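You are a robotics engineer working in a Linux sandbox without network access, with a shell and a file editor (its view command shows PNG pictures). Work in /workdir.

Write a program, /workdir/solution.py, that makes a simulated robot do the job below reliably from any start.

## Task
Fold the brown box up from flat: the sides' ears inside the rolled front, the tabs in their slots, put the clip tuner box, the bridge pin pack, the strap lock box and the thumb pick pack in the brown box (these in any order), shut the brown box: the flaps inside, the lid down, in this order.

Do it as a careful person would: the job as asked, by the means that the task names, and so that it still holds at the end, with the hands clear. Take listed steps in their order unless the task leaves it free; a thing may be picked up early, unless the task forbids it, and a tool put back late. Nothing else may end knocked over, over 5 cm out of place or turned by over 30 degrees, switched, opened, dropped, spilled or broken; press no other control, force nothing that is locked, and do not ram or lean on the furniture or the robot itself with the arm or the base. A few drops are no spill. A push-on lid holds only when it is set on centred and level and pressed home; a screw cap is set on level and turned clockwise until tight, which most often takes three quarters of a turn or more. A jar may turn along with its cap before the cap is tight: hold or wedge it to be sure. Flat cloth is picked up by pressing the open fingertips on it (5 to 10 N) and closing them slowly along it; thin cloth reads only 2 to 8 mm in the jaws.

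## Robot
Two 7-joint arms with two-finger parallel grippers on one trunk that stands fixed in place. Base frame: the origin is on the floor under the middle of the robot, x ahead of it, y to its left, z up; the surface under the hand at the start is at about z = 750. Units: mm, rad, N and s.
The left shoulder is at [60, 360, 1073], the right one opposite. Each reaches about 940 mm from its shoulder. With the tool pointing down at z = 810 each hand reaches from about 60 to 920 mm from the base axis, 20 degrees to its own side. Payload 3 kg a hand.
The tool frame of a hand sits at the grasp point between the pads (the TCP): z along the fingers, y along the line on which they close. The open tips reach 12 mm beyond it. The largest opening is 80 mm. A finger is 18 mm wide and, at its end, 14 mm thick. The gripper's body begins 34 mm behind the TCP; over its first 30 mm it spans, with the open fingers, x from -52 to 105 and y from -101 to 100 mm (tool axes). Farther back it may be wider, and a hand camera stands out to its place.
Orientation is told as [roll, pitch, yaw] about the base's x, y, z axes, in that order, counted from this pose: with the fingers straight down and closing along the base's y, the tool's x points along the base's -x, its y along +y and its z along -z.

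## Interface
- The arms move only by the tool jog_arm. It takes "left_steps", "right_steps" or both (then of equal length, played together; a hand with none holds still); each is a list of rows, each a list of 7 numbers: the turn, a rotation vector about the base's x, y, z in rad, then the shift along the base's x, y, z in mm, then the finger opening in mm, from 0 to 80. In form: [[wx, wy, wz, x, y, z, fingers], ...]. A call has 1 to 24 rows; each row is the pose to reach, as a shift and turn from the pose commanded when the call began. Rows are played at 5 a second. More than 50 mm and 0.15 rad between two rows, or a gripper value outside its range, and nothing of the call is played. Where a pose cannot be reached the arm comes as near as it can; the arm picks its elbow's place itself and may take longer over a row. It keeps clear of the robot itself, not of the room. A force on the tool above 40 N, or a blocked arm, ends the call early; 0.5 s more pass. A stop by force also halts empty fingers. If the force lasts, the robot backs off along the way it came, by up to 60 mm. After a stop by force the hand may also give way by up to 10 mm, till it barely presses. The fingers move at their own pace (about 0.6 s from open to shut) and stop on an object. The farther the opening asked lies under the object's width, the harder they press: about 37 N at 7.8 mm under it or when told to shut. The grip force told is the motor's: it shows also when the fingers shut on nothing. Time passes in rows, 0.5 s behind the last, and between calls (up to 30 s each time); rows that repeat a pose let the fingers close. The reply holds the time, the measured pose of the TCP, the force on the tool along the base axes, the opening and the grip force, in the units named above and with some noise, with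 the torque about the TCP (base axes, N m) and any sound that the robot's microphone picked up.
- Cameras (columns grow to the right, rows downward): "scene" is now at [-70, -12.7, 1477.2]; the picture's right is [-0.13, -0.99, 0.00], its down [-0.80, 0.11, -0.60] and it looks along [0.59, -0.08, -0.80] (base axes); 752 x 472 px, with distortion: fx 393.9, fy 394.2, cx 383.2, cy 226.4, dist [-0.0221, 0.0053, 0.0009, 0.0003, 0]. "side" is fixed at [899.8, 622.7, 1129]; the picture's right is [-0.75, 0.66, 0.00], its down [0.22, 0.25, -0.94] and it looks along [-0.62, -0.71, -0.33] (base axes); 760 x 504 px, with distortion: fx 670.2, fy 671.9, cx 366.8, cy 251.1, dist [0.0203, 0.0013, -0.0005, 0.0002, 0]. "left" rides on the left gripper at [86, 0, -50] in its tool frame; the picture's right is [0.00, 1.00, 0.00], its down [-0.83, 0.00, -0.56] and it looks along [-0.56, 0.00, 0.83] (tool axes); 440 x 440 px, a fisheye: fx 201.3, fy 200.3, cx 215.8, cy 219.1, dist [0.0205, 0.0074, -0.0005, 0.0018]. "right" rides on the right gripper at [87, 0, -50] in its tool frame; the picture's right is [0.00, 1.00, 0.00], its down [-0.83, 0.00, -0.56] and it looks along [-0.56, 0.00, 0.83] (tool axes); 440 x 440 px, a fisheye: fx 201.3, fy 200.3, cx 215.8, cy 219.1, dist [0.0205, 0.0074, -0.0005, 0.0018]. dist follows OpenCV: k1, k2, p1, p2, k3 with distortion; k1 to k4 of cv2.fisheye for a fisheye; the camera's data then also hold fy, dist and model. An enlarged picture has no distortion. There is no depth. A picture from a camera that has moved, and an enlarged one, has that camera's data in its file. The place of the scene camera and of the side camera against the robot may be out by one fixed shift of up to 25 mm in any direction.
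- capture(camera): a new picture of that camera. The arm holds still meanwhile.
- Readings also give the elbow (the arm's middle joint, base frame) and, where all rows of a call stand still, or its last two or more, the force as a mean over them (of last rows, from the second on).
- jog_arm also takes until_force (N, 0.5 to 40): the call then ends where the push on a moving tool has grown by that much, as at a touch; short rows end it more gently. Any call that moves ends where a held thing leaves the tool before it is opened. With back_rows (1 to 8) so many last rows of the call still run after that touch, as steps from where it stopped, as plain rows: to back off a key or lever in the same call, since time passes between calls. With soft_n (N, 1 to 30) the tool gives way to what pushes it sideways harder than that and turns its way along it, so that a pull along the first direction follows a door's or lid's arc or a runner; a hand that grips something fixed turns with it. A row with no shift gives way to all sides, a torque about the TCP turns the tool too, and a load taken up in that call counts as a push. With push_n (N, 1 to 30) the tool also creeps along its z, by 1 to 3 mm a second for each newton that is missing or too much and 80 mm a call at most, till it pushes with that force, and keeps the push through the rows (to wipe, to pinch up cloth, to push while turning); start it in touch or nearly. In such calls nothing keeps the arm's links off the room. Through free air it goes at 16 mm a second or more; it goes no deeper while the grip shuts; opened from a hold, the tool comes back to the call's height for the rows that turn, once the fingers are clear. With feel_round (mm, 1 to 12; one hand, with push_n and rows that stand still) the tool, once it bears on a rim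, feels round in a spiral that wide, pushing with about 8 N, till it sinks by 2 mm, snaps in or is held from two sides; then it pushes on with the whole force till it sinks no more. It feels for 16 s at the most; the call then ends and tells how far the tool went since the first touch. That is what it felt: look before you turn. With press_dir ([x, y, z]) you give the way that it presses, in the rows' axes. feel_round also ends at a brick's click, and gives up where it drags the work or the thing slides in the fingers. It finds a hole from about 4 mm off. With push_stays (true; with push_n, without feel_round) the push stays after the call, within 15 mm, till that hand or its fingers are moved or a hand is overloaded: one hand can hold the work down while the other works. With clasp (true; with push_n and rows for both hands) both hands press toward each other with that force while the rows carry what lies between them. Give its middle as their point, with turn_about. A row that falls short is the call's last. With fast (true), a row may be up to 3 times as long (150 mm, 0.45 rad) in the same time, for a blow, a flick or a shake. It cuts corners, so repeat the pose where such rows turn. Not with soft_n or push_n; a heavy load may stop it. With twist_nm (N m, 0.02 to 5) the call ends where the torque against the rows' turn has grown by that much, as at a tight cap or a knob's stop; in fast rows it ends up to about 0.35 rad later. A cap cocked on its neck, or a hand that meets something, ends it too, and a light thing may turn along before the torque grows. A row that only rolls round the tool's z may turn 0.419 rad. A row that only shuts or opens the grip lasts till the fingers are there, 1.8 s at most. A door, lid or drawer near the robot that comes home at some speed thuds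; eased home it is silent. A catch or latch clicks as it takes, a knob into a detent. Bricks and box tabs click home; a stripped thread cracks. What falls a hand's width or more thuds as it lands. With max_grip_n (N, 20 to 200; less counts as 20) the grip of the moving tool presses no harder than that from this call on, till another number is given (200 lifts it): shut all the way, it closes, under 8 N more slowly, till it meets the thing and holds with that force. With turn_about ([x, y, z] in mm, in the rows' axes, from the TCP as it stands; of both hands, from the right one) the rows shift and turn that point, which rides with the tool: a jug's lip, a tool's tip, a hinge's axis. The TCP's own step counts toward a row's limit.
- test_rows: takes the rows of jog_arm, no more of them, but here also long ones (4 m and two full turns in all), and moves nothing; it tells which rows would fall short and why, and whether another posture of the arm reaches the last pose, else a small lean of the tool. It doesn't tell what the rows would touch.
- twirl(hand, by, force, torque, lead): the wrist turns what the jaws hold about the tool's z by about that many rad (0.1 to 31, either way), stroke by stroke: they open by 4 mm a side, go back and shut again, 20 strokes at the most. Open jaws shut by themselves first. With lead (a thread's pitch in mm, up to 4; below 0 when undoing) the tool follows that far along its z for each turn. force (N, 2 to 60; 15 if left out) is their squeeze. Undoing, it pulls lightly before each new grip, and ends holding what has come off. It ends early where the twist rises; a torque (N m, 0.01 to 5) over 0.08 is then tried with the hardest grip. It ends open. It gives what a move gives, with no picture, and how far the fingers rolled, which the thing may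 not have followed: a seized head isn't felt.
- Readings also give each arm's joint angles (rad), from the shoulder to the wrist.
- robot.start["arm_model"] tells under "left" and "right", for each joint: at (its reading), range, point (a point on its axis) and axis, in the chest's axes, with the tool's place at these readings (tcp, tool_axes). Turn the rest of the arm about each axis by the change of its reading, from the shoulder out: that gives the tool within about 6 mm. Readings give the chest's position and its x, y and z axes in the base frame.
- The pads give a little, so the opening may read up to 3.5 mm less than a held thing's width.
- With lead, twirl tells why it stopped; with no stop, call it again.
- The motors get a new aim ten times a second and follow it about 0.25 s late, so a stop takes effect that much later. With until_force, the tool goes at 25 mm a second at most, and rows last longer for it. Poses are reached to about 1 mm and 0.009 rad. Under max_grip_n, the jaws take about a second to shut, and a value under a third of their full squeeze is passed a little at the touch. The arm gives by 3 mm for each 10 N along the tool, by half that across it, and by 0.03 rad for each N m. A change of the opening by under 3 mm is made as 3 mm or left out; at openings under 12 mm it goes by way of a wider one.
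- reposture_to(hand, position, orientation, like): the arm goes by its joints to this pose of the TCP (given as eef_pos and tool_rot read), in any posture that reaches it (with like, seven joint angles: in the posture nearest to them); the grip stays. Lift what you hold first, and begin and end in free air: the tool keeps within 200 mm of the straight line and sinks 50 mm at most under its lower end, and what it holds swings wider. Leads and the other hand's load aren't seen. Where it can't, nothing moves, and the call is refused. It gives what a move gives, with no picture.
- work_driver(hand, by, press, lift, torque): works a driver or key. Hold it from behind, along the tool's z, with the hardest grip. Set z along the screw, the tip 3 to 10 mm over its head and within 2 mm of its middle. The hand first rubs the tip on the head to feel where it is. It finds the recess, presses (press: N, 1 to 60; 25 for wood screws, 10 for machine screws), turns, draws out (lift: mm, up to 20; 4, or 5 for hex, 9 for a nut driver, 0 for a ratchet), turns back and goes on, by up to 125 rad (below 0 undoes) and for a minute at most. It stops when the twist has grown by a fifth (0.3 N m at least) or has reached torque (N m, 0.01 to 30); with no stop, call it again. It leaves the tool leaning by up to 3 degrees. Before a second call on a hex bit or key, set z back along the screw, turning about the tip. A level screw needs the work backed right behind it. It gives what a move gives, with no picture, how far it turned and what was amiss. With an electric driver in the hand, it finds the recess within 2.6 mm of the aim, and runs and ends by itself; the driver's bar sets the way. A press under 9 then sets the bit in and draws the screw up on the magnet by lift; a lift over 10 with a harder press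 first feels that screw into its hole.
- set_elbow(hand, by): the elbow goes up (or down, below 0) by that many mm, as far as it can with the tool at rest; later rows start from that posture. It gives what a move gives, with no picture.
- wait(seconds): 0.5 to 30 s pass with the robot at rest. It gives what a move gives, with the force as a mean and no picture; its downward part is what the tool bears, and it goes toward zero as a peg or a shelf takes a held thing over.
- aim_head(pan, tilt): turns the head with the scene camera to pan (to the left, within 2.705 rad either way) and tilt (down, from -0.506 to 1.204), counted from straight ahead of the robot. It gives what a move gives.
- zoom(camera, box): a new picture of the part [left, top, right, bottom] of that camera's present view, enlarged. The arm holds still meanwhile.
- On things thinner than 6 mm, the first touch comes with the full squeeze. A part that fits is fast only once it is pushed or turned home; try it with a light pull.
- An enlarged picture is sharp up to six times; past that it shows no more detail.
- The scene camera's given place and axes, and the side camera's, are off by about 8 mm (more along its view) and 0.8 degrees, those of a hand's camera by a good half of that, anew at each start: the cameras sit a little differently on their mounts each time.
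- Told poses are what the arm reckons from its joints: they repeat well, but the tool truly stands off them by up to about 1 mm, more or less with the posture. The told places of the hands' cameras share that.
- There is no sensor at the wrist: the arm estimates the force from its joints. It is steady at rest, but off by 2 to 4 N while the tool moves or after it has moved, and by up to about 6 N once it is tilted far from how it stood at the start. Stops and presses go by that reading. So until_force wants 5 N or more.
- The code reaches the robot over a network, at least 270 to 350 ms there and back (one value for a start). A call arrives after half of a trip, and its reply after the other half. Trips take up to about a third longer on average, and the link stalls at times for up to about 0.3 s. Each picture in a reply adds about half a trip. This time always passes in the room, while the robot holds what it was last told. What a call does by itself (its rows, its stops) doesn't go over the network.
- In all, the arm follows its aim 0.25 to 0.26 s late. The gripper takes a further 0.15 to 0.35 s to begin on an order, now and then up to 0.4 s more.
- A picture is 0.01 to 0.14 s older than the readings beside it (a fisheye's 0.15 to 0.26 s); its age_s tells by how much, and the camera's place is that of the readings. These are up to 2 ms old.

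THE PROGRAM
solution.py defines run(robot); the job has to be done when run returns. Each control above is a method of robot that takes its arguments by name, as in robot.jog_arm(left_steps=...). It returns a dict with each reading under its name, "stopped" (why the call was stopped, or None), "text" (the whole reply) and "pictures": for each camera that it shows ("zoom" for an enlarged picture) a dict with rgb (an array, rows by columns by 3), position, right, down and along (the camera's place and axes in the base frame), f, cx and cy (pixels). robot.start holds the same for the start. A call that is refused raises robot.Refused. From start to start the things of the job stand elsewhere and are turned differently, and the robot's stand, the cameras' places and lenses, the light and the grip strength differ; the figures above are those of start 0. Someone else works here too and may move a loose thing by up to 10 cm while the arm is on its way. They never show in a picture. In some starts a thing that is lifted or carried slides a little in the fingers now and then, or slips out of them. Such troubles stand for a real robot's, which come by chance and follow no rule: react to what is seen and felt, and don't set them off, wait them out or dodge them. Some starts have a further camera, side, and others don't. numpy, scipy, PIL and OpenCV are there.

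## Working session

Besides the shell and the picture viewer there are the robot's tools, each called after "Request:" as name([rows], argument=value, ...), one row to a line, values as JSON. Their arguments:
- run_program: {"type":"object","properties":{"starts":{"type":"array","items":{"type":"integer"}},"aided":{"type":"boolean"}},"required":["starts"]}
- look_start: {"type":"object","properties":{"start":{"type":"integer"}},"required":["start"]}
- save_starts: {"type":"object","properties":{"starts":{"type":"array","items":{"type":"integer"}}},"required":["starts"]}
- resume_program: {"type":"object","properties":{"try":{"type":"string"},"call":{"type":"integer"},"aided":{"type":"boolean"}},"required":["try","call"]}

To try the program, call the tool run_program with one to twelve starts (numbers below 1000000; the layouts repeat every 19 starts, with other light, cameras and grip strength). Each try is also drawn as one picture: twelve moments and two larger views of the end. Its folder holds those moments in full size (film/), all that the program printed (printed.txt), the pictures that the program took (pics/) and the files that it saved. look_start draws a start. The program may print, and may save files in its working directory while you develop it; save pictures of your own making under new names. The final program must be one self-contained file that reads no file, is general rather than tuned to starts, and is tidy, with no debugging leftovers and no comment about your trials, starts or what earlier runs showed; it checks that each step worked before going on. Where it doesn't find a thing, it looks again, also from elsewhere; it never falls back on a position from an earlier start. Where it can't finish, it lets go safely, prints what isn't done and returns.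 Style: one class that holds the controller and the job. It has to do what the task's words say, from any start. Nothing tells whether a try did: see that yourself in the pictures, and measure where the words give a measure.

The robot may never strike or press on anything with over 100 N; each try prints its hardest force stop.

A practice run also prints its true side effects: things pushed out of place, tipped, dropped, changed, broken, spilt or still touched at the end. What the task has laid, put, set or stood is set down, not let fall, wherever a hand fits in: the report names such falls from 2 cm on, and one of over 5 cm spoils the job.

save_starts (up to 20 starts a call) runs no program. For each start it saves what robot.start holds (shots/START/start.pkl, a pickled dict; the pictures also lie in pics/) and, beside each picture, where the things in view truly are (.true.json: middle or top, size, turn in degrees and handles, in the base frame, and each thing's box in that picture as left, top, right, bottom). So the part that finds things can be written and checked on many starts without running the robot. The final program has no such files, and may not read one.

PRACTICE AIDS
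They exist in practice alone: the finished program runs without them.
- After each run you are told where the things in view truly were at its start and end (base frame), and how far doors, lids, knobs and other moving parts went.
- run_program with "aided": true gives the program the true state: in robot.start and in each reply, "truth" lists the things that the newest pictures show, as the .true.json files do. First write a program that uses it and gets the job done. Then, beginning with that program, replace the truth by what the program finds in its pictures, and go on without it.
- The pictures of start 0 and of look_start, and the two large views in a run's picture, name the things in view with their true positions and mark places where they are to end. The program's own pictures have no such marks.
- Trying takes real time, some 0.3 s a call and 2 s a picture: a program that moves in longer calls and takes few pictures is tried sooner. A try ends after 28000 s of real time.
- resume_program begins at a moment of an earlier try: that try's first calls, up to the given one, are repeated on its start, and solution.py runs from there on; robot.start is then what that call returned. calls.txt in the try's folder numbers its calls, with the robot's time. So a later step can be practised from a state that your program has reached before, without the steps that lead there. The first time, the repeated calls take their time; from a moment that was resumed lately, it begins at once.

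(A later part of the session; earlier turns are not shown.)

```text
Not done: folding the box up, packing the goods, shutting the box (could not bring the blank to the bench's edge).

start 33: the program ran to its end; ended at 488 s after 218 calls; force stops 0; side effects: none; picture: runs/105_start33/film.png
truly, at the start (base frame, mm): brown box middle [407.0, -157.0, 751.0], turned 22.0 degrees; clip tuner box middle [381.0, -415.0, 759.0], turned -102.0 degrees; brown box inside top [407.0, -155.0, 753.0], turned 22.0 degrees; bridge pin pack middle [408.0, 244.0, 758.0], turned -83.0 degrees; strap lock box middle [508.0, -412.0, 759.0], turned -11.0 degrees; thumb pick pack middle [488.0, 210.0, 758.0], turned -82.0 degrees; brown box left front ear middle [365.0, -301.0, 751.0], turned to -0.0 degrees (shut 90.0, open 0.0); brown box inner wall middle [473.0, -317.0, 751.0], turned to 0.0 degrees (shut 90.0, open 0.0); brown box wall top middle [462.0, -291.0, 751.0], turned to -0.0 degrees (shut 90.0, open 0.0); brown box front wall middle [451.0, -265.0, 751.0], turned to -0.0 degrees (shut 90.0, open 0.0); brown box left side middle [320.0, -192.0, 751.0], turned to -0.0 degrees (shut 90.0, open 0.0); brown box right lid wing middle [398.0, 90.0, 751.0], turned to 0.0 degrees (shut 90.0, open 0.0); brown box lid middle [321.0, 55.0, 751.0], turned to -0.0 degrees (shut 90.0, open 0.0); brown box right back ear middle [451.0, -14.0, 751.0], turned to 0.0 degrees (shut 90.0, open 0.0); brown box right front ear middle [539.0, -230.0, 751.0], turned to -0.0 degrees (shut 90.0, open 0.0); brown box back wall middle [363.0, -49.0, 751.0], turned to -0.0 degrees (shut 90.0, open 0.0)
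truly, at the end (base frame, mm): brown box middle [439.0, -65.0, 751.0], turned 4.0 degrees; clip tuner box middle [381.0, -415.0, 759.0], turned -102.0 degrees; brown box inside top [439.0, -63.0, 753.0], turned 4.0 degrees; bridge pin pack middle [429.0, 333.0, 758.0], turned -94.0 degrees; strap lock box middle [508.0, -412.0, 759.0], turned -11.0 degrees; thumb pick pack middle [539.0, 312.0, 758.0], turned -92.0 degrees; brown box wall top middle [446.0, -153.0, 802.0], turned to 89.6 degrees (shut 90.0, open 0.0); brown box front wall middle [446.0, -157.0, 777.0], turned to 89.4 degrees (shut 90.0, open 0.0); brown box right front ear middle [486.0, -150.0, 777.0], turned to 89.6 degrees (shut 90.0, open 0.0); brown box inner wall middle [445.0, -149.0, 777.0], turned to 89.6 degrees (shut 90.0, open 0.0); brown box left front ear middle [406.0, -156.0, 777.0], turned to 89.6 degrees (shut 90.0, open 0.0); brown box lid flap middle [416.0, 269.0, 752.0], turned to 0.3 degrees (shut 90.0, open 0.0); brown box right lid wing middle [488.0, 171.0, 772.0], turned to 89.6 degrees (shut 90.0, open 0.0); guitar pick middle [618.0, 386.0, 752.0], turned -60.0 degrees; pick tray middle [620.0, 420.0, 759.0], turned -90.0 degrees; guitar pick middle [618.0, 421.0, 753.0], turned -85.0 degrees
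truly, parts that move: brown box left front ear turns from 90 (shut) to 0 (open) degrees: -0 at the start, -65.2 to 152.6 on the way, 89.6 at the end; brown box inner wall turns from 90 (shut) to 0 (open) degrees: 0 at the start, 0 to 104.4 on the way, 89.6 at the end; brown box wall top turns from 90 (shut) to 0 (open) degrees: -0 at the start, -0 to 98 on the way, 89.6 at the end; brown box front wall turns from 90 (shut) to 0 (open) degrees: -0 at the start, -0.1 to 90.5 on the way, 89.4 at the end; brown box left side turns from 90 (shut) to 0 (open) degrees: -0 at the start, -0.3 to 157.1 on the way, 89.2 at the end; brown box right lid wing turns from 90 (shut) to 0 (open) degrees: 0 at the start, -0.1 to 167.1 on the way, 89.6 at the end; brown box lid turns from 90 (shut) to 0 (open) degrees: -0 at the start, -4.1 to 9 on the way, -0.8 at the end; brown box right back ear turns from 90 (shut) to 0 (open) degrees: 0 at the start, -55.5 to 4.1 on the way, -24.8 at the end

start 31: the program ran to its end; ended at 485 s after 222 calls; force stops 0; side effects: none; picture: runs/105_start31/film.png
truly, at the start (base frame, mm): brown box middle [420.0, -62.0, 751.0], turned 22.0 degrees; clip tuner box middle [366.0, -329.0, 759.0], turned -98.0 degrees; brown box inside top [419.0, -61.0, 753.0], turned 22.0 degrees; bridge pin pack middle [402.0, 389.0, 758.0], turned -78.0 degrees; strap lock box middle [443.0, -328.0, 759.0], turned -145.0 degrees; thumb pick pack middle [488.0, 381.0, 758.0], turned 160.0 degrees; brown box inner wall middle [485.0, -223.0, 751.0], turned to 0.0 degrees (shut 90.0, open 0.0); brown box wall top middle [474.0, -197.0, 751.0], turned to -0.0 degrees (shut 90.0, open 0.0); brown box front wall middle [464.0,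 -171.0, 751.0], turned to -0.0 degrees (shut 90.0, open 0.0); brown box right front ear middle [551.0, -136.0, 751.0], turned to -0.0 degrees (shut 90.0, open 0.0); brown box left front ear middle [377.0, -207.0, 751.0], turned to -0.0 degrees (shut 90.0, open 0.0); brown box right side middle [507.0, -27.0, 751.0], turned to -0.0 degrees (shut 90.0, open 0.0); microfibre cloth middle [687.0, -252.0, 753.0], its own corners [[552.0, -140.0, 753.0], [573.0, -378.0, 754.0], [814.0, -359.0, 753.0], [793.0, -121.0, 753.0]], 100% lying open; brown box left side middle [333.0, -98.0, 751.0], turned to -0.0 degrees (shut 90.0, open 0.0); marker pen middle [585.0, -10.0, 759.0], turned -99.0 degrees; cross screwdriver middle [595.0, 270.0, 765.0], turned -97.0 degrees
truly, at the end (base frame, mm): brown box middle [433.0, -58.0, 752.0], turned 5.0 degrees; clip tuner box middle [503.0, -332.0, 759.0], turned -87.0 degrees; brown box inside top [433.0, -56.0, 753.0], turned 5.0 degrees; bridge pin pack middle [402.0, 389.0, 758.0], turned -78.0 degrees; strap lock box middle [445.0, -332.0, 759.0], turned 180.0 degrees; thumb pick pack middle [488.0, 381.0, 758.0], turned 160.0 degrees; brown box wall top middle [441.0, -146.0, 802.0], turned to 88.3 degrees (shut 90.0, open 0.0); brown box front wall middle [441.0, -149.0, 777.0], turned to 89.4 degrees (shut 90.0, open 0.0); brown box right front ear middle [481.0, -142.0, 777.0], turned to 89.6 degrees (shut 90.0, open 0.0); brown box inner wall middle [441.0, -142.0, 777.0], turned to 90.9 degrees (shut 90.0, open 0.0); brown box lid flap middle [402.0, 276.0, 760.0], turned to 0.2 degrees (shut 90.0, open 0.0); brown box left front ear middle [401.0, -150.0, 777.0], turned to 89.6 degrees (shut 90.0, open 0.0); cross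 screwdriver middle [595.0, 270.0, 765.0], turned -97.0 degrees; brown box right lid wing middle [476.0, 178.0, 775.0], turned to 89.7 degrees (shut 90.0, open 0.0); rusty stripped screw middle [609.0, 419.0, 753.0], turned 39.0 degrees; brown box lid middle [411.0, 169.0, 755.0], turned to 3.0 degrees (shut 90.0, open 0.0)
truly, parts that move: brown box inner wall turns from 90 (shut) to 0 (open) degrees: 0 at the start, 0 to 109.5 on the way, 90.9 at the end; brown box wall top turns from 90 (shut) to 0 (open) degrees: -0 at the start, -0 to 97.7 on the way, 88.3 at the end; brown box front wall turns from 90 (shut) to 0 (open) degrees: -0 at the start, -0 to 90.4 on the way, 89.4 at the end; brown box right front ear turns from 90 (shut) to 0 (open) degrees: -0 at the start, -54.6 to 89.9 on the way, 89.6 at the end; brown box left front ear turns from 90 (shut) to 0 (open) degrees: -0 at the start, -57.7 to 154.5 on the way, 89.6 at the end; brown box right side turns from 90 (shut) to 0 (open) degrees: -0 at the start, -0.1 to 154.3 on the way, 89.1 at the end; brown box left side turns from 90 (shut) to 0 (open) degrees: -0 at the start, -0 to 155 on the way, 89.1 at the end; brown box right lid wing turns from 90 (shut) to 0 (open) degrees: 0 at the start, 0 to 172 on the way, 89.7 at the end

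start 47: the program ran to its end; ended at 370 s after 172 calls; force stops 0; side effects: none; picture: runs/105_start47/film.png
truly, at the start (base frame, mm): brown box middle [602.0, -53.0, 751.0], turned -11.0 degrees; clip tuner box middle [561.0, -379.0, 759.0], turned -51.0 degrees; brown box inside top [602.0, -51.0, 753.0], turned -11.0 degrees; bridge pin pack middle [575.0, 362.0, 758.0], turned -77.0 degrees; strap lock box middle [705.0, -387.0, 759.0], turned 65.0 degrees; thumb pick pack middle [694.0, 354.0, 758.0], turned -164.0 degrees; brown box left lid wing middle [562.0, 190.0, 751.0], turned to 0.0 degrees (shut 90.0, open 0.0); brown box left back ear middle [531.0, 79.0, 751.0], turned to 0.0 degrees (shut 90.0, open 0.0); brown box lid middle [644.0, 171.0, 751.0], turned to 0.0 degrees (shut 90.0, open 0.0); brown box inner wall middle [570.0, -223.0, 751.0], turned to 0.0 degrees (shut 90.0, open 0.0); brown box back wall middle [624.0, 62.0, 751.0], turned to -0.0 degrees (shut 90.0, open 0.0); brown box wall top middle [575.0, -196.0, 751.0], turned to -0.0 degrees (shut 90.0, open 0.0); brown box lid flap middle [664.0, 276.0, 751.0], turned to 0.0 degrees (shut 90.0, open 0.0); brown box right front ear middle [673.0, -186.0, 751.0], turned to -0.0 degrees (shut 90.0, open 0.0); brown box front wall middle [580.0, -168.0, 751.0], turned to -0.0 degrees (shut 90.0, open 0.0); brown box left side middle [509.0, -36.0, 751.0], turned to -0.0 degrees (shut 90.0, open 0.0)
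truly, at the end (base frame, mm): brown box middle [571.0, -39.0, 751.0], turned 3.0 degrees; clip tuner box middle [561.0, -379.0, 759.0], turned -51.0 degrees; brown box inside top [571.0, -37.0, 753.0], turned 3.0 degrees; bridge pin pack middle [575.0, 362.0, 758.0], turned -77.0 degrees; strap lock box middle [705.0, -387.0, 759.0], turned 65.0 degrees; thumb pick pack middle [694.0, 354.0, 758.0], turned -164.0 degrees; brown box wall top middle [576.0, -127.0, 802.0], turned to 81.4 degrees (shut 90.0, open 0.0); brown box right front ear middle [616.0, -125.0, 777.0], turned to 89.6 degrees (shut 90.0, open 0.0); brown box front wall middle [576.0, -130.0, 777.0], turned to 89.5 degrees (shut 90.0, open 0.0); brown box inner wall middle [575.0, -123.0, 778.0], turned to 97.6 degrees (shut 90.0, open 0.0); brown box lid flap middle [555.0, 296.0, 752.0], turned to 0.3 degrees (shut 90.0, open 0.0); brown box left front ear middle [535.0, -129.0, 777.0], turned to 89.6 degrees (shut 90.0, open 0.0); brown box right lid wing middle [624.0, 196.0, 772.0], turned to 89.9 degrees (shut 90.0, open 0.0); brown box right side middle [641.0, -35.0, 777.0], turned to 88.8 degrees (shut 90.0, open 0.0); brown box lid middle [560.0, 189.0, 753.0], turned to -1.9 degrees (shut 90.0, open 0.0); brown box left lid wing middle [496.0, 190.0, 772.0], turned to 90.0 degrees (shut 90.0, open 0.0)
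truly, parts that move: brown box left lid wing turns from 90 (shut) to 0 (open) degrees: 0 at the start, -0.2 to 166.4 on the way, 90 at the end; brown box left back ear turns from 90 (shut) to 0 (open) degrees: 0 at the start, -53.5 to 7.9 on the way, -25.4 at the end; brown box lid turns from 90 (shut) to 0 (open) degrees: 0 at the start, -3.2 to 7.6 on the way, -1.9 at the end; brown box inner wall turns from 90 (shut) to 0 (open) degrees: 0 at the start, 0 to 111.6 on the way, 97.6 at the end; brown box back wall turns from 90 (shut) to 0 (open) degrees: -0 at the start, -0 to 19.2 on the way, 1.7 at the end; brown box wall top turns from 90 (shut) to 0 (open) degrees: -0 at the start, -0.1 to 83.5 on the way, 81.4 at the end; brown box lid flap turns from 90 (shut) to 0 (open) degrees: 0 at the start, 0 to 0.3 on the way, 0.3 at the end; brown box right front ear turns from 90 (shut) to 0 (open) degrees: -0 at the start, -53.1 to 90.8 on the way, 89.6 at the end
```

```bash
cd /workdir/fin && python3 show.py - -p NONE -g 'shot|click|TROUBLE|front 18|roll the|out of reach|elbow right' | sed -E 's/ (ba|li|fl|fw|nw|fbe|nbe)=[-0-9]+//g' | cut -c1-150
```

```text
== 105_start20
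 319.9 at(108,-85,1.9) moved(1,-1,-0.1) err(1.9,-1.3,0.2) fr=18/17 q0.85 F4,29  r-0.0/26N #156 front 18
  shot 1 roll_fron fr=90 to=96 in=28 fs=90 ffe=90 ns=90 nfe=92 [0. 1. 1.] 0.0
  shot 2 roll_fron fr=49 to=52 in=13 fs=90 ffe=87 ns=82 nfe=82 [1. 1. 1.] 1.0
  shot 3 roll_fron fr=89 to=95 in=24 fs=90 ffe=90 ns=90 nfe=92 [1. 0. 1.] 1.0
  shot 4 roll_fron fr=89 to=96 in=24 fs=90 ffe=90 ns=90 nfe=91 [1. 0. 1.] 0.0
  shot 5 latch fr=89 to=97 in=58 fs=90 ffe=90 ns=90 nfe=90 [1. 7. 1.] 0.0
  shot 6 latch fr=89 to=86 in=77 fs=89 ffe=90 ns=89 nfe=90 [ 1. 10.  1.] 0.0
  shot 7 latch fr=88 to=86 in=71 fs=89 ffe=90 ns=89 nfe=90 [0. 8. 1.] 0.0
  shot 8 latch fr=90 to=75 in=105 fs=88 ffe=90 ns=89 nfe=90 [ 1. 16.  2.] 0.0
  ! 361.5 press:1321 heard: click, click
  shot 9 press fr=90 to=82 in=98 fs=89 ffe=90 ns=89 nfe=90 [ 1. 16.  1.] 0.0
  shot 10 press fr=89 to=89 in=90 fs=89 ffe=90 ns=89 nfe=90 [ 1. 16.  1.] 0.0
 375.3 at(111,-70,1.8) moved(3,-1,-0.1) err(2.4,-0.8,0.1) fr=90/89 to=90/89 in=90/90 q0.81 F3,3  #189 roll the front in 52,5
  shot 11 end fr=89 to=89 in=90 fs=89 ffe=90 nfe=90 [-2.  1.  1.] 0.0
== 105_start31
  ! 171.9 tilt:1184 elbow right 51 -> [-197.0, -196.1, 1190.9]
  ! 178.1 tilt:1186 right hand out of reach, approached as far as the arm can: row 10 (row 10: the arm would meet the robot's body; short by 3.0 mm an
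  ! 229.5 tilt:1184 elbow right 49 -> [-194.0, -192.9, 1192.0]
  ! 257.3 enter:815 left hand out of reach, approached as far as the arm can: row 1 elbow left -55 -> [166.2, 367.0, 1382.0]
  ! 258.4 tilt:1184 left hand out of reach, approached as far as the arm can: row 1 elbow left -55 -> [166.2, 367.0, 1382.0]
 406.8 at(167,-75,5.5) moved(5,-2,0.9) err(-0.3,0.1,0.5) fr=18/17 q0.78 F5,25  r-0.0/24N #180 front 18
  shot 1 roll_fron fr=90 to=85 in=37 fs=90 ffe=90 ns=89 nfe=93 [2. 1. 2.] 0.0
  shot 2 roll_fron fr=49 to=46 in=18 fs=90 ffe=87 ns=81 nfe=83 [ 3. -0.  2.] 1.0
  shot 3 roll_fron fr=90 to=85 in=33 fs=90 ffe=90 ns=89 nfe=94 [ 3. -0.  2.] 1.0
  shot 4 roll_fron fr=89 to=86 in=33 fs=89 ffe=90 ns=89 nfe=92 [2. 1. 2.] 1.0
  shot 5 latch fr=90 to=98 in=58 fs=90 ffe=90 ns=90 nfe=90 [3. 8. 2.] 0.0
  shot 6 latch fr=90 to=82 in=82 fs=89 ffe=90 ns=89 nfe=90 [ 3. 11.  1.] 1.0
  shot 7 latch fr=90 to=70 in=106 fs=88 ffe=90 ns=88 nfe=90 [ 3. 15.  2.] 1.0
  shot 8 latch fr=90 to=71 in=109 fs=88 ffe=90 ns=88 nfe=90 [ 3. 17.  2.] 1.0
  shot 9 press fr=90 to=70 in=107 fs=88 ffe=90 ns=88 nfe=90 [ 3. 16.  2.] 0.0
  shot 10 press fr=90 to=70 in=109 fs=88 ffe=90 ns=88 nfe=90 [ 3. 17.  2.] 0.0
  shot 11 press fr=90 to=70 in=109 fs=88 ffe=90 ns=88 nfe=90 [ 3. 17.  2.] 0.0
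  shot 12 press fr=90 to=70 in=109 fs=88 ffe=90 ns=88 nfe=90 [ 3. 17.  2.] 0.0
  ! 469.0 press:1321 heard: click, click
  shot 13 press fr=90 to=82 in=99 fs=89 ffe=90 ns=89 nfe=90 [ 2. 17.  2.] 0.0
  shot 14 press fr=89 to=88 in=91 fs=89 ffe=90 ns=89 nfe=90 [ 2. 17.  2.] 0.0
 482.1 at(167,-59,5.8) moved(1,-1,0.3) err(-0.6,-0.8,0.8) fr=90/89 to=90/88 in=90/91 q0.75 F3,7  #221 roll the front in 52,5
  shot 15 end fr=89 to=88 in=91 ffe=90 nfe=90 [1. 1. 2.] -1.0
== 105_start33
  ! 196.8 tilt:1184 elbow right 47 -> [-183.0, -177.9, 1193.0]
  ! 250.4 tilt:1184 elbow right 48 -> [-180.9, -174.8, 1192.9]
 433.0 at(174,-81,4.5) moved(2,-0,0.1) err(1.9,-1.0,0.2) fr=19/17 q0.94 F3,28  r+0.1/27N #188 front 18
  shot 1 roll_fron fr=90 to=98 in=24 fs=90 ffe=90 ns=90 nfe=90 [-1.  2.  1.] 0.0
  shot 2 roll_fron fr=50 to=54 in=10 fs=90 ffe=87 ns=82 nfe=82 [0. 1. 2.] 0.0
  shot 3 roll_fron fr=90 to=97 in=22 fs=90 ffe=90 ns=90 nfe=93 [0. 1. 1.] 0.0
  shot 4 roll_fron fr=90 to=97 in=21 fs=90 ffe=90 ns=90 nfe=90 [-1. -0.  1.] 0.0
  shot 5 latch fr=90 to=98 in=59 fs=90 ffe=90 ns=90 nfe=90 [-0.  8.  1.] 0.0
  shot 6 latch fr=90 to=76 in=104 fs=89 ffe=90 ns=89 nfe=90 [-1. 17.  2.] 0.0
  ! 470.1 press:1321 heard: click, click
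  shot 7 press fr=90 to=88 in=92 fs=89 ffe=90 ns=89 nfe=90 [ 0. 16.  1.] 0.0
  shot 8 press fr=90 to=90 in=90 fs=89 ffe=90 ns=89 nfe=90 [-1. 16.  1.] 0.0
 484.6 at(175,-66,4.4) moved(2,-2,-0.1) err(3.0,-0.9,0.1) fr=90/89 to=90/90 in=90/90 q0.97 F3,7  #217 roll the front in 52,5
  shot 9 end fr=89 to=90 in=90 ffe=90 nfe=90 [-3.  1.  1.] 0.0
== 105_start34
 362.4 at(109,-57,4.0) moved(1,-1,0.0) err(0.2,0.5,-0.4) fr=18/17 q0.88 F5,28  r-0.0/27N #164 front 18
  shot 1 roll_fron fr=90 to=98 in=23 fs=90 ffe=90 ns=90 nfe=91 [-0.  1.  1.] -1.0
  shot 2 roll_fron fr=50 to=54 in=10 fs=90 ffe=87 ns=82 nfe=83 [-0. -0.  1.] 0.0
  shot 3 roll_fron fr=90 to=97 in=19 fs=90 ffe=90 ns=90 nfe=93 [-0. -0.  1.] 0.0
  shot 4 roll_fron fr=90 to=97 in=19 fs=90 ffe=90 ns=90 nfe=91 [-0. -0.  1.] 0.0
  shot 5 latch fr=90 to=98 in=56 fs=90 ffe=90 ns=90 nfe=90 [-2.  7.  1.] 0.0
  shot 6 latch fr=90 to=71 in=109 fs=88 ffe=90 ns=88 nfe=90 [-2. 17.  2.] 0.0
  ! 400.1 press:1321 heard: click, click
  shot 7 press fr=90 to=88 in=92 fs=89 ffe=90 ns=89 nfe=90 [-2. 17.  1.] 0.0
  shot 8 press fr=90 to=89 in=90 fs=89 ffe=90 ns=89 nfe=90 [-1. 17.  1.] 0.0
 414.1 at(107,-41,4.8) moved(-0,0,0.7) err(0.7,0.4,0.4) fr=90/89 to=90/89 in=90/90 q0.79 F3,8  #193 roll the front in 52,5
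  shot 9 end fr=89 to=89 in=90 fs=89 ffe=90 nfe=90 [-1. -0.  1.] 0.0
== 105_start39
 321.0 at(106,-83,2.7) moved(-0,-1,-0.2) err(1.0,0.1,-0.4) fr=18/17 nfe=72/82 q0.92 F4,28  r-0.1/26N #155 front 18
  shot 1 roll_fron fr=90 to=89 in=32 fs=90 ffe=90 ns=89 nfe=93 [0. 1. 1.] -1.0
  shot 2 roll_fron fr=49 to=48 in=16 fs=90 ffe=87 ns=82 nfe=83 [-0. -0.  1.] 0.0
  shot 3 roll_fron fr=89 to=91 in=29 fs=90 ffe=90 ns=89 nfe=92 [-0. -0.  1.] 0.0
  shot 4 roll_fron fr=88 to=91 in=29 fs=89 ffe=90 ns=89 nfe=91 [-0. -0.  1.] 0.0
  shot 5 latch fr=90 to=98 in=57 fs=90 ffe=90 ns=90 nfe=90 [0. 8. 1.] 0.0
  shot 6 latch fr=90 to=71 in=109 fs=88 ffe=90 ns=88 nfe=90 [-0. 17.  1.] 0.0
  shot 7 latch fr=90 to=70 in=105 fs=88 ffe=90 ns=88 nfe=90 [-0. 16.  1.] 0.0
  shot 8 latch fr=90 to=70 in=111 fs=88 ffe=90 ns=88 nfe=90 [-0. 17.  2.] 0.0
  shot 9 press fr=90 to=70 in=108 fs=88 ffe=90 ns=88 nfe=90 [-0. 17.  1.] 0.0
  shot 10 press fr=90 to=70 in=108 fs=88 ffe=90 ns=88 nfe=90 [-0. 17.  1.] 0.0
  ! 371.2 press:1321 heard: click, click
  shot 11 press fr=90 to=81 in=100 fs=89 ffe=90 ns=89 nfe=90 [-1. 18.  1.] 0.0
  shot 12 press fr=89 to=86 in=94 fs=89 ffe=90 ns=89 nfe=90 [-1. 17.  1.] 0.0
 385.5 at(106,-66,3.2) moved(1,0,0.5) err(2.3,0.1,0.1) fr=90/89 to=90/86 in=90/94 q0.87 F6,7  #193 roll the front in 52,5
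  shot 13 end fr=89 to=86 in=94 fs=89 ffe=90 nfe=90 [-2. -0.  1.] 0.0
== 105_start46
 343.0 at(108,-105,1.5) moved(3,-0,-0.1) err(1.5,0.7,-0.7) fr=17/17 q0.86 F5,23  r-0.3/21N #163 front 18
  shot 1 roll_fron fr=90 to=90 in=32 fs=90 ffe=90 ns=89 nfe=93 [-0. -1.  1.] 0.0
  shot 2 roll_fron fr=49 to=49 in=16 fs=90 ffe=87 ns=81 nfe=83 [ 1. -1.  2.] 0.0
  shot 3 roll_fron fr=90 to=91 in=28 fs=90 ffe=90 ns=89 nfe=93 [-0. -1.  2.] 0.0
  shot 4 roll_fron fr=89 to=91 in=28 fs=89 ffe=90 ns=89 nfe=92 [-0.  0.  1.] 0.0
  shot 5 latch fr=90 to=98 in=57 fs=90 ffe=90 ns=90 nfe=90 [-0.  7.  1.] 0.0
  shot 6 latch fr=90 to=71 in=109 fs=88 ffe=90 ns=88 nfe=90 [-0. 16.  2.] 0.0
  ! 381.1 press:1321 heard: click, click
  shot 7 press fr=90 to=83 in=97 fs=89 ffe=90 ns=89 nfe=90 [-0. 16.  1.] 0.0
  shot 8 press fr=89 to=87 in=92 fs=89 ffe=90 ns=89 nfe=90 [ 1. 16.  1.] 0.0
 395.5 at(110,-88,1.3) moved(2,0,-0.2) err(1.3,0.7,0.1) fr=90/89 to=90/87 in=90/92 q0.76 F4,6  #192 roll the front in 52,5
  shot 9 end fr=89 to=87 in=92 fs=89 ffe=90 nfe=90 [-1. -1.  1.] 0.0
== 105_start47
 310.2 at(109,-54,2.9) moved(-0,-0,-0.1) err(0.9,0.7,-0.2) fr=18/17 q0.88 F3,23  r-0.9/22N #141 front 18
  shot 1 roll_fron fr=90 to=65 in=59 fs=90 ffe=90 ns=86 nfe=94 [-2. -1.  1.] -1.0
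  shot 2 roll_fron fr=47 to=34 in=31 fs=90 ffe=87 ns=81 nfe=83 [-1. -2.  1.] 0.0
  shot 3 roll_fron fr=90 to=62 in=59 fs=90 ffe=90 ns=86 nfe=94 [-1. -1.  1.] 0.0
  shot 4 roll_fron fr=90 to=63 in=59 fs=88 ffe=90 ns=86 nfe=93 [-1. -1.  1.] 0.0
  shot 5 latch fr=90 to=84 in=72 fs=89 ffe=90 ns=89 nfe=91 [-2.  7.  1.] 0.0
  shot 6 latch fr=90 to=68 in=112 fs=88 ffe=90 ns=88 nfe=90 [-1. 16.  2.] 0.0
  ! 350.4 press:1321 heard: click, click
  shot 7 press fr=90 to=80 in=100 fs=89 ffe=90 ns=89 nfe=90 [-1. 15.  1.] 0.0
  shot 8 press fr=90 to=81 in=98 fs=89 ffe=90 ns=89 nfe=90 [-1. 15.  1.] 0.0
 366.1 at(108,-37,3.1) moved(0,0,0.3) err(2.3,1.5,0.1) fr=90/90 to=90/81 in=90/98 q0.86 F3,5  #171 roll the front in 52,5
  shot 9 end fr=90 to=81 in=98 fs=89 ffe=90 nfe=90 [-2. -1.  1.] 0.0
== 105_start49
  shot 1 end fr=0 to=0 in=0 fs=0 nfe=0 [ 1. -1.  2.] 0.0
== 105_start53
 380.1 at(96,-56,1.8) moved(1,-1,-0.1) err(0.8,0.3,-0.1) fr=18/17 q0.82 F4,28  r-0.0/26N #175 front 18
  shot 1 roll_fron fr=90 to=72 in=52 fs=90 ffe=90 ns=87 nfe=94 [ 0. -1.  1.] 0.0
  shot 2 roll_fron fr=38 to=38 in=27 fs=90 ffe=86 ns=81 nfe=83 [ 1. -1.  2.] 0.0
  shot 3 roll_fron fr=90 to=72 in=52 fs=90 ffe=90 ns=87 nfe=94 [ 0. -0.  1.] 0.0
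  shot 4 roll_fron fr=90 to=72 in=50 fs=88 ffe=90 ns=87 nfe=93 [ 0. -0.  1.] 0.0
  shot 5 latch fr=90 to=96 in=60 fs=90 ffe=90 ns=90 nfe=91 [-1.  9.  1.] 0.0
  shot 6 latch fr=90 to=76 in=104 fs=89 ffe=90 ns=89 nfe=90 [-0. 18.  1.] 0.0
  ! 417.7 press:1321 heard: click, click
  shot 7 press fr=90 to=85 in=95 fs=89 ffe=90 ns=89 nfe=90 [ 1. 18.  2.] 0.0
  shot 8 press fr=89 to=88 in=91 fs=89 ffe=90 ns=89 nfe=90 [ 1. 18.  1.] 0.0
 430.7 at(97,-39,1.7) moved(2,0,-0.0) err(1.6,-0.6,-0.1) fr=90/89 to=90/88 in=90/91 q0.81 F3,7  #204 roll the front in 52,5
  shot 9 end fr=89 to=88 in=91 fs=89 ffe=90 nfe=90 [-2.  1.  1.] 0.0
== 105_start65
 343.4 at(111,-107,3.6) moved(2,-1,0.1) err(0.5,-0.2,-0.4) fr=17/17 q0.87 F3,25  r+0.2/23N #164 front 18
  shot 1 roll_fron fr=90 to=83 in=40 fs=90 ffe=90 ns=88 nfe=94 [-1.  0.  1.] -1.0
  shot 2 roll_fron fr=43 to=44 in=20 fs=90 ffe=86 ns=82 nfe=83 [-1. -1.  1.] 0.0
  shot 3 roll_fron fr=90 to=82 in=36 fs=90 ffe=90 ns=88 nfe=94 [-1. -1.  1.] 0.0
  shot 4 roll_fron fr=90 to=83 in=36 fs=89 ffe=90 ns=88 nfe=93 [-1.  0.  1.] -1.0
  shot 5 latch fr=90 to=98 in=58 fs=90 ffe=90 ns=90 nfe=90 [-1.  8.  1.] 0.0
  shot 6 latch fr=90 to=74 in=106 fs=88 ffe=90 ns=88 nfe=90 [-1. 17.  1.] 0.0
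  ! 383.4 press:1321 heard: click, click
  shot 7 press fr=90 to=88 in=92 fs=89 ffe=90 ns=89 nfe=90 [-0. 17.  2.] -1.0
  shot 8 press fr=89 to=89 in=90 fs=89 ffe=90 ns=89 nfe=90 [-1. 17.  1.] -1.0
 397.2 at(110,-91,3.7) moved(0,-1,0.1) err(1.5,-1.5,0.7) fr=90/89 to=90/89 in=90/90 q0.83 F3,5  #194 roll the front in 52,5
  shot 9 end fr=89 to=89 in=90 fs=89 ffe=90 nfe=90 [-2.  2.  1.] -1.0
== 105_start72
  TROUBLE the clip tuner box has moved
  shot 1 trouble fr=-0 to=-0 in=0 ffe=-0 ns=-0 nfe=-0 [-1. -1.  1.] 0.0
 379.7 at(106,-57,2.8) moved(1,-2,-0.3) err(1.4,0.1,-0.4) fr=18/17 q0.79 F3,28  r-0.5/26N #170 front 18
  shot 2 roll_fron fr=90 to=88 in=34 fs=89 ffe=90 ns=89 nfe=93 [-1.  2.  2.] -1.0
  shot 3 roll_fron fr=49 to=48 in=18 fs=90 ffe=87 ns=82 nfe=83 [-0.  1.  2.] 0.0
  shot 4 roll_fron fr=90 to=88 in=31 fs=90 ffe=90 ns=89 nfe=93 [-0.  1.  2.] 0.0
  shot 5 roll_fron fr=89 to=89 in=31 fs=89 ffe=90 ns=89 nfe=92 [-0.  1.  1.] 0.0
  shot 6 latch fr=90 to=98 in=56 fs=90 ffe=90 ns=90 nfe=90 [-0.  7.  1.] 0.0
  shot 7 latch fr=90 to=82 in=81 fs=89 ffe=90 ns=89 nfe=90 [-1. 12.  1.] 0.0
  shot 8 latch fr=90 to=70 in=108 fs=88 ffe=90 ns=88 nfe=90 [-1. 16.  1.] 0.0
  shot 9 latch fr=90 to=75 in=105 fs=88 ffe=90 ns=88 nfe=90 [-1. 17.  3.] 0.0
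  ! 424.5 press:1321 heard: click, click
  shot 10 press fr=90 to=82 in=98 fs=89 ffe=90 ns=89 nfe=90 [-1. 17.  2.] 0.0
  shot 11 press fr=89 to=87 in=92 fs=89 ffe=90 ns=89 nfe=90 [-1. 17.  1.] 0.0
 438.8 at(106,-40,3.2) moved(2,0,0.3) err(2.2,0.1,-0.0) fr=90/89 to=90/87 in=90/92 q0.74 F2,6  #203 roll the front in 52,5
  shot 12 end fr=89 to=87 in=92 fs=89 ffe=90 nfe=90 [-2. -0.  1.] 0.0
== 105_start77
 305.2 at(110,-85,2.3) moved(2,-1,-0.3) err(1.1,0.1,0.1) fr=19/17 q0.84 F5,26  r-0.2/25N #145 front 18
  shot 1 roll_fron fr=90 to=84 in=41 fs=90 ffe=90 ns=89 nfe=93 [-1.  1.  1.] 0.0
  shot 2 roll_fron fr=49 to=45 in=20 fs=90 ffe=87 ns=81 nfe=82 [-0. -0.  1.] 0.0
  shot 3 roll_fron fr=90 to=83 in=36 fs=90 ffe=90 ns=88 nfe=93 [-0. -0.  1.] 0.0
  shot 4 roll_fron fr=88 to=84 in=36 fs=89 ffe=90 ns=88 nfe=91 [-0.  1.  1.] 0.0
  shot 5 latch fr=90 to=98 in=57 fs=90 ffe=90 ns=90 nfe=90 [-2.  7.  1.] 1.0
  shot 6 latch fr=90 to=72 in=108 fs=88 ffe=90 ns=88 nfe=90 [-2. 17.  1.] 1.0
  ! 343.1 press:1321 heard: click, click
  shot 7 press fr=90 to=91 in=90 fs=89 ffe=90 ns=89 nfe=90 [-2. 17.  2.] 0.0
  shot 8 press fr=89 to=90 in=89 fs=89 ffe=90 ns=89 nfe=90 [-2. 17.  1.] 1.0
 357.4 at(110,-68,2.8) moved(1,-0,0.5) err(2.4,-0.4,-0.4) fr=90/89 to=90/90 in=90/89 q0.80 F4,6  #174 roll the front in 52,5
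  shot 9 end fr=89 to=90 in=89 fs=89 ffe=90 nfe=90 [-2.  0.  1.] 0.0
```

```bash
cd /workdir/fin; ls; wc -l geo.py see.py pose.py job.py dev.py; python3 show.py 105 49 -t 80 -p NONE
```

```text
P.py
dev.py
e1.py
e2.py
e3.py
e4.py
geo.py
job.py
k1.py
kb.py
kc.py
kd.py
ke.py
kf.py
kg.py
kh.py
kmap.py
krec.py
ksim.py
mk.sh
old
pose.py
probe.py
probe2.py
pshow.py
see.py
show.py
sub.py
surveys.pkl
t10.py
t11.py
t12.py
t13.py
t3.py
t5.py
t6.py
t7.py
t8.py
t9.py
top.py
x1.py
x2.py
x3.py
x4.py
y1.py
y2.py
  107 geo.py
  343 see.py
  240 pose.py
  871 job.py
  178 dev.py
 1739 total
== 105_start49
 24.6 at(119,-131,46.0) err(-0.1,0.7,0.5) q0.98 F1,3 
  edge 257.1 -56.5 work(480,-111) 4
MARK #16 survey
  park ctb from(-20,-271,113) to(211,-6,44) lean0
  spot ctb True 130 0.86 at(-21,-270,111) err(-0.7,2.5,-0.5) 
 63.1 at(118,-131,45.9) moved(-1,0,-0.1) err(-1.0,0.9,0.3) q0.98 F2,4 
  park slb from(104,-202,95) to(117,-223,44) lean0
  spot slb True 130 0.84 at(103,-202,93) err(-0.2,3.0,-0.5) 
 89.2 at(118,-131,45.9) moved(0,0,0.0) err(-0.8,0.9,0.3) q0.99 F2,4 
  skim 0.2
 106.4 at(143,-163,46.2) moved(2,2,0.3) err(-1.1,1.0,-0.3) q0.97 F2,3 
  contacts (-120.7, 280) (131.8, -115)
  skim 0.5 0.3
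  REFUSED jog_arm row 3 steps farther than a row can; nothing moved
 138.0 at(142,-163,46.3) moved(-0,0,0.2) err(-1.1,1.3,-0.2) q0.96 F2,9  r+0.4/8N
  contacts (-120.7, 280) (131.8, -115)
  skim 0.8 0.1
  REFUSED jog_arm row 3 steps farther than a row can; nothing moved
 169.5 at(142,-163,46.4) moved(0,-0,0.0) err(-1.1,1.3,-0.2) q0.96 F2,12  r-0.1/11N
  contacts (-120.7, 280) (131.8, -115)
  skim 1.2 1.2
  REFUSED jog_arm row 3 steps farther than a row can; nothing moved
 201.7 at(142,-163,46.3) moved(-0,-0,-0.0) err(-1.2,1.2,-0.2) q0.97 F2,10  r-0.0/10N
  contacts (-120.7, 280) (131.8, -115)
  skim 0.5 1.1
  REFUSED jog_arm row 3 steps farther than a row can; nothing moved
 233.6 at(142,-162,46.3) moved(0,0,0.0) err(-1.1,1.5,-0.2) q0.95 F2,12  r-0.0/11N
  contacts (-120.7, 280) (131.8, -115)
  skim 0.5 1.0
  REFUSED jog_arm row 3 steps farther than a row can; nothing moved
 265.6 at(142,-162,46.3) moved(-0,0,-0.0) err(-1.1,1.5,-0.2) q0.95 F2,11  r+0.2/10N
  shot 1 end fr=0 to=0 in=0 ba=-0 fs=0 fw=-0 fbe=0 nfe=0 [ 1. -1.  2.] 0.0
END 274.7 46
```

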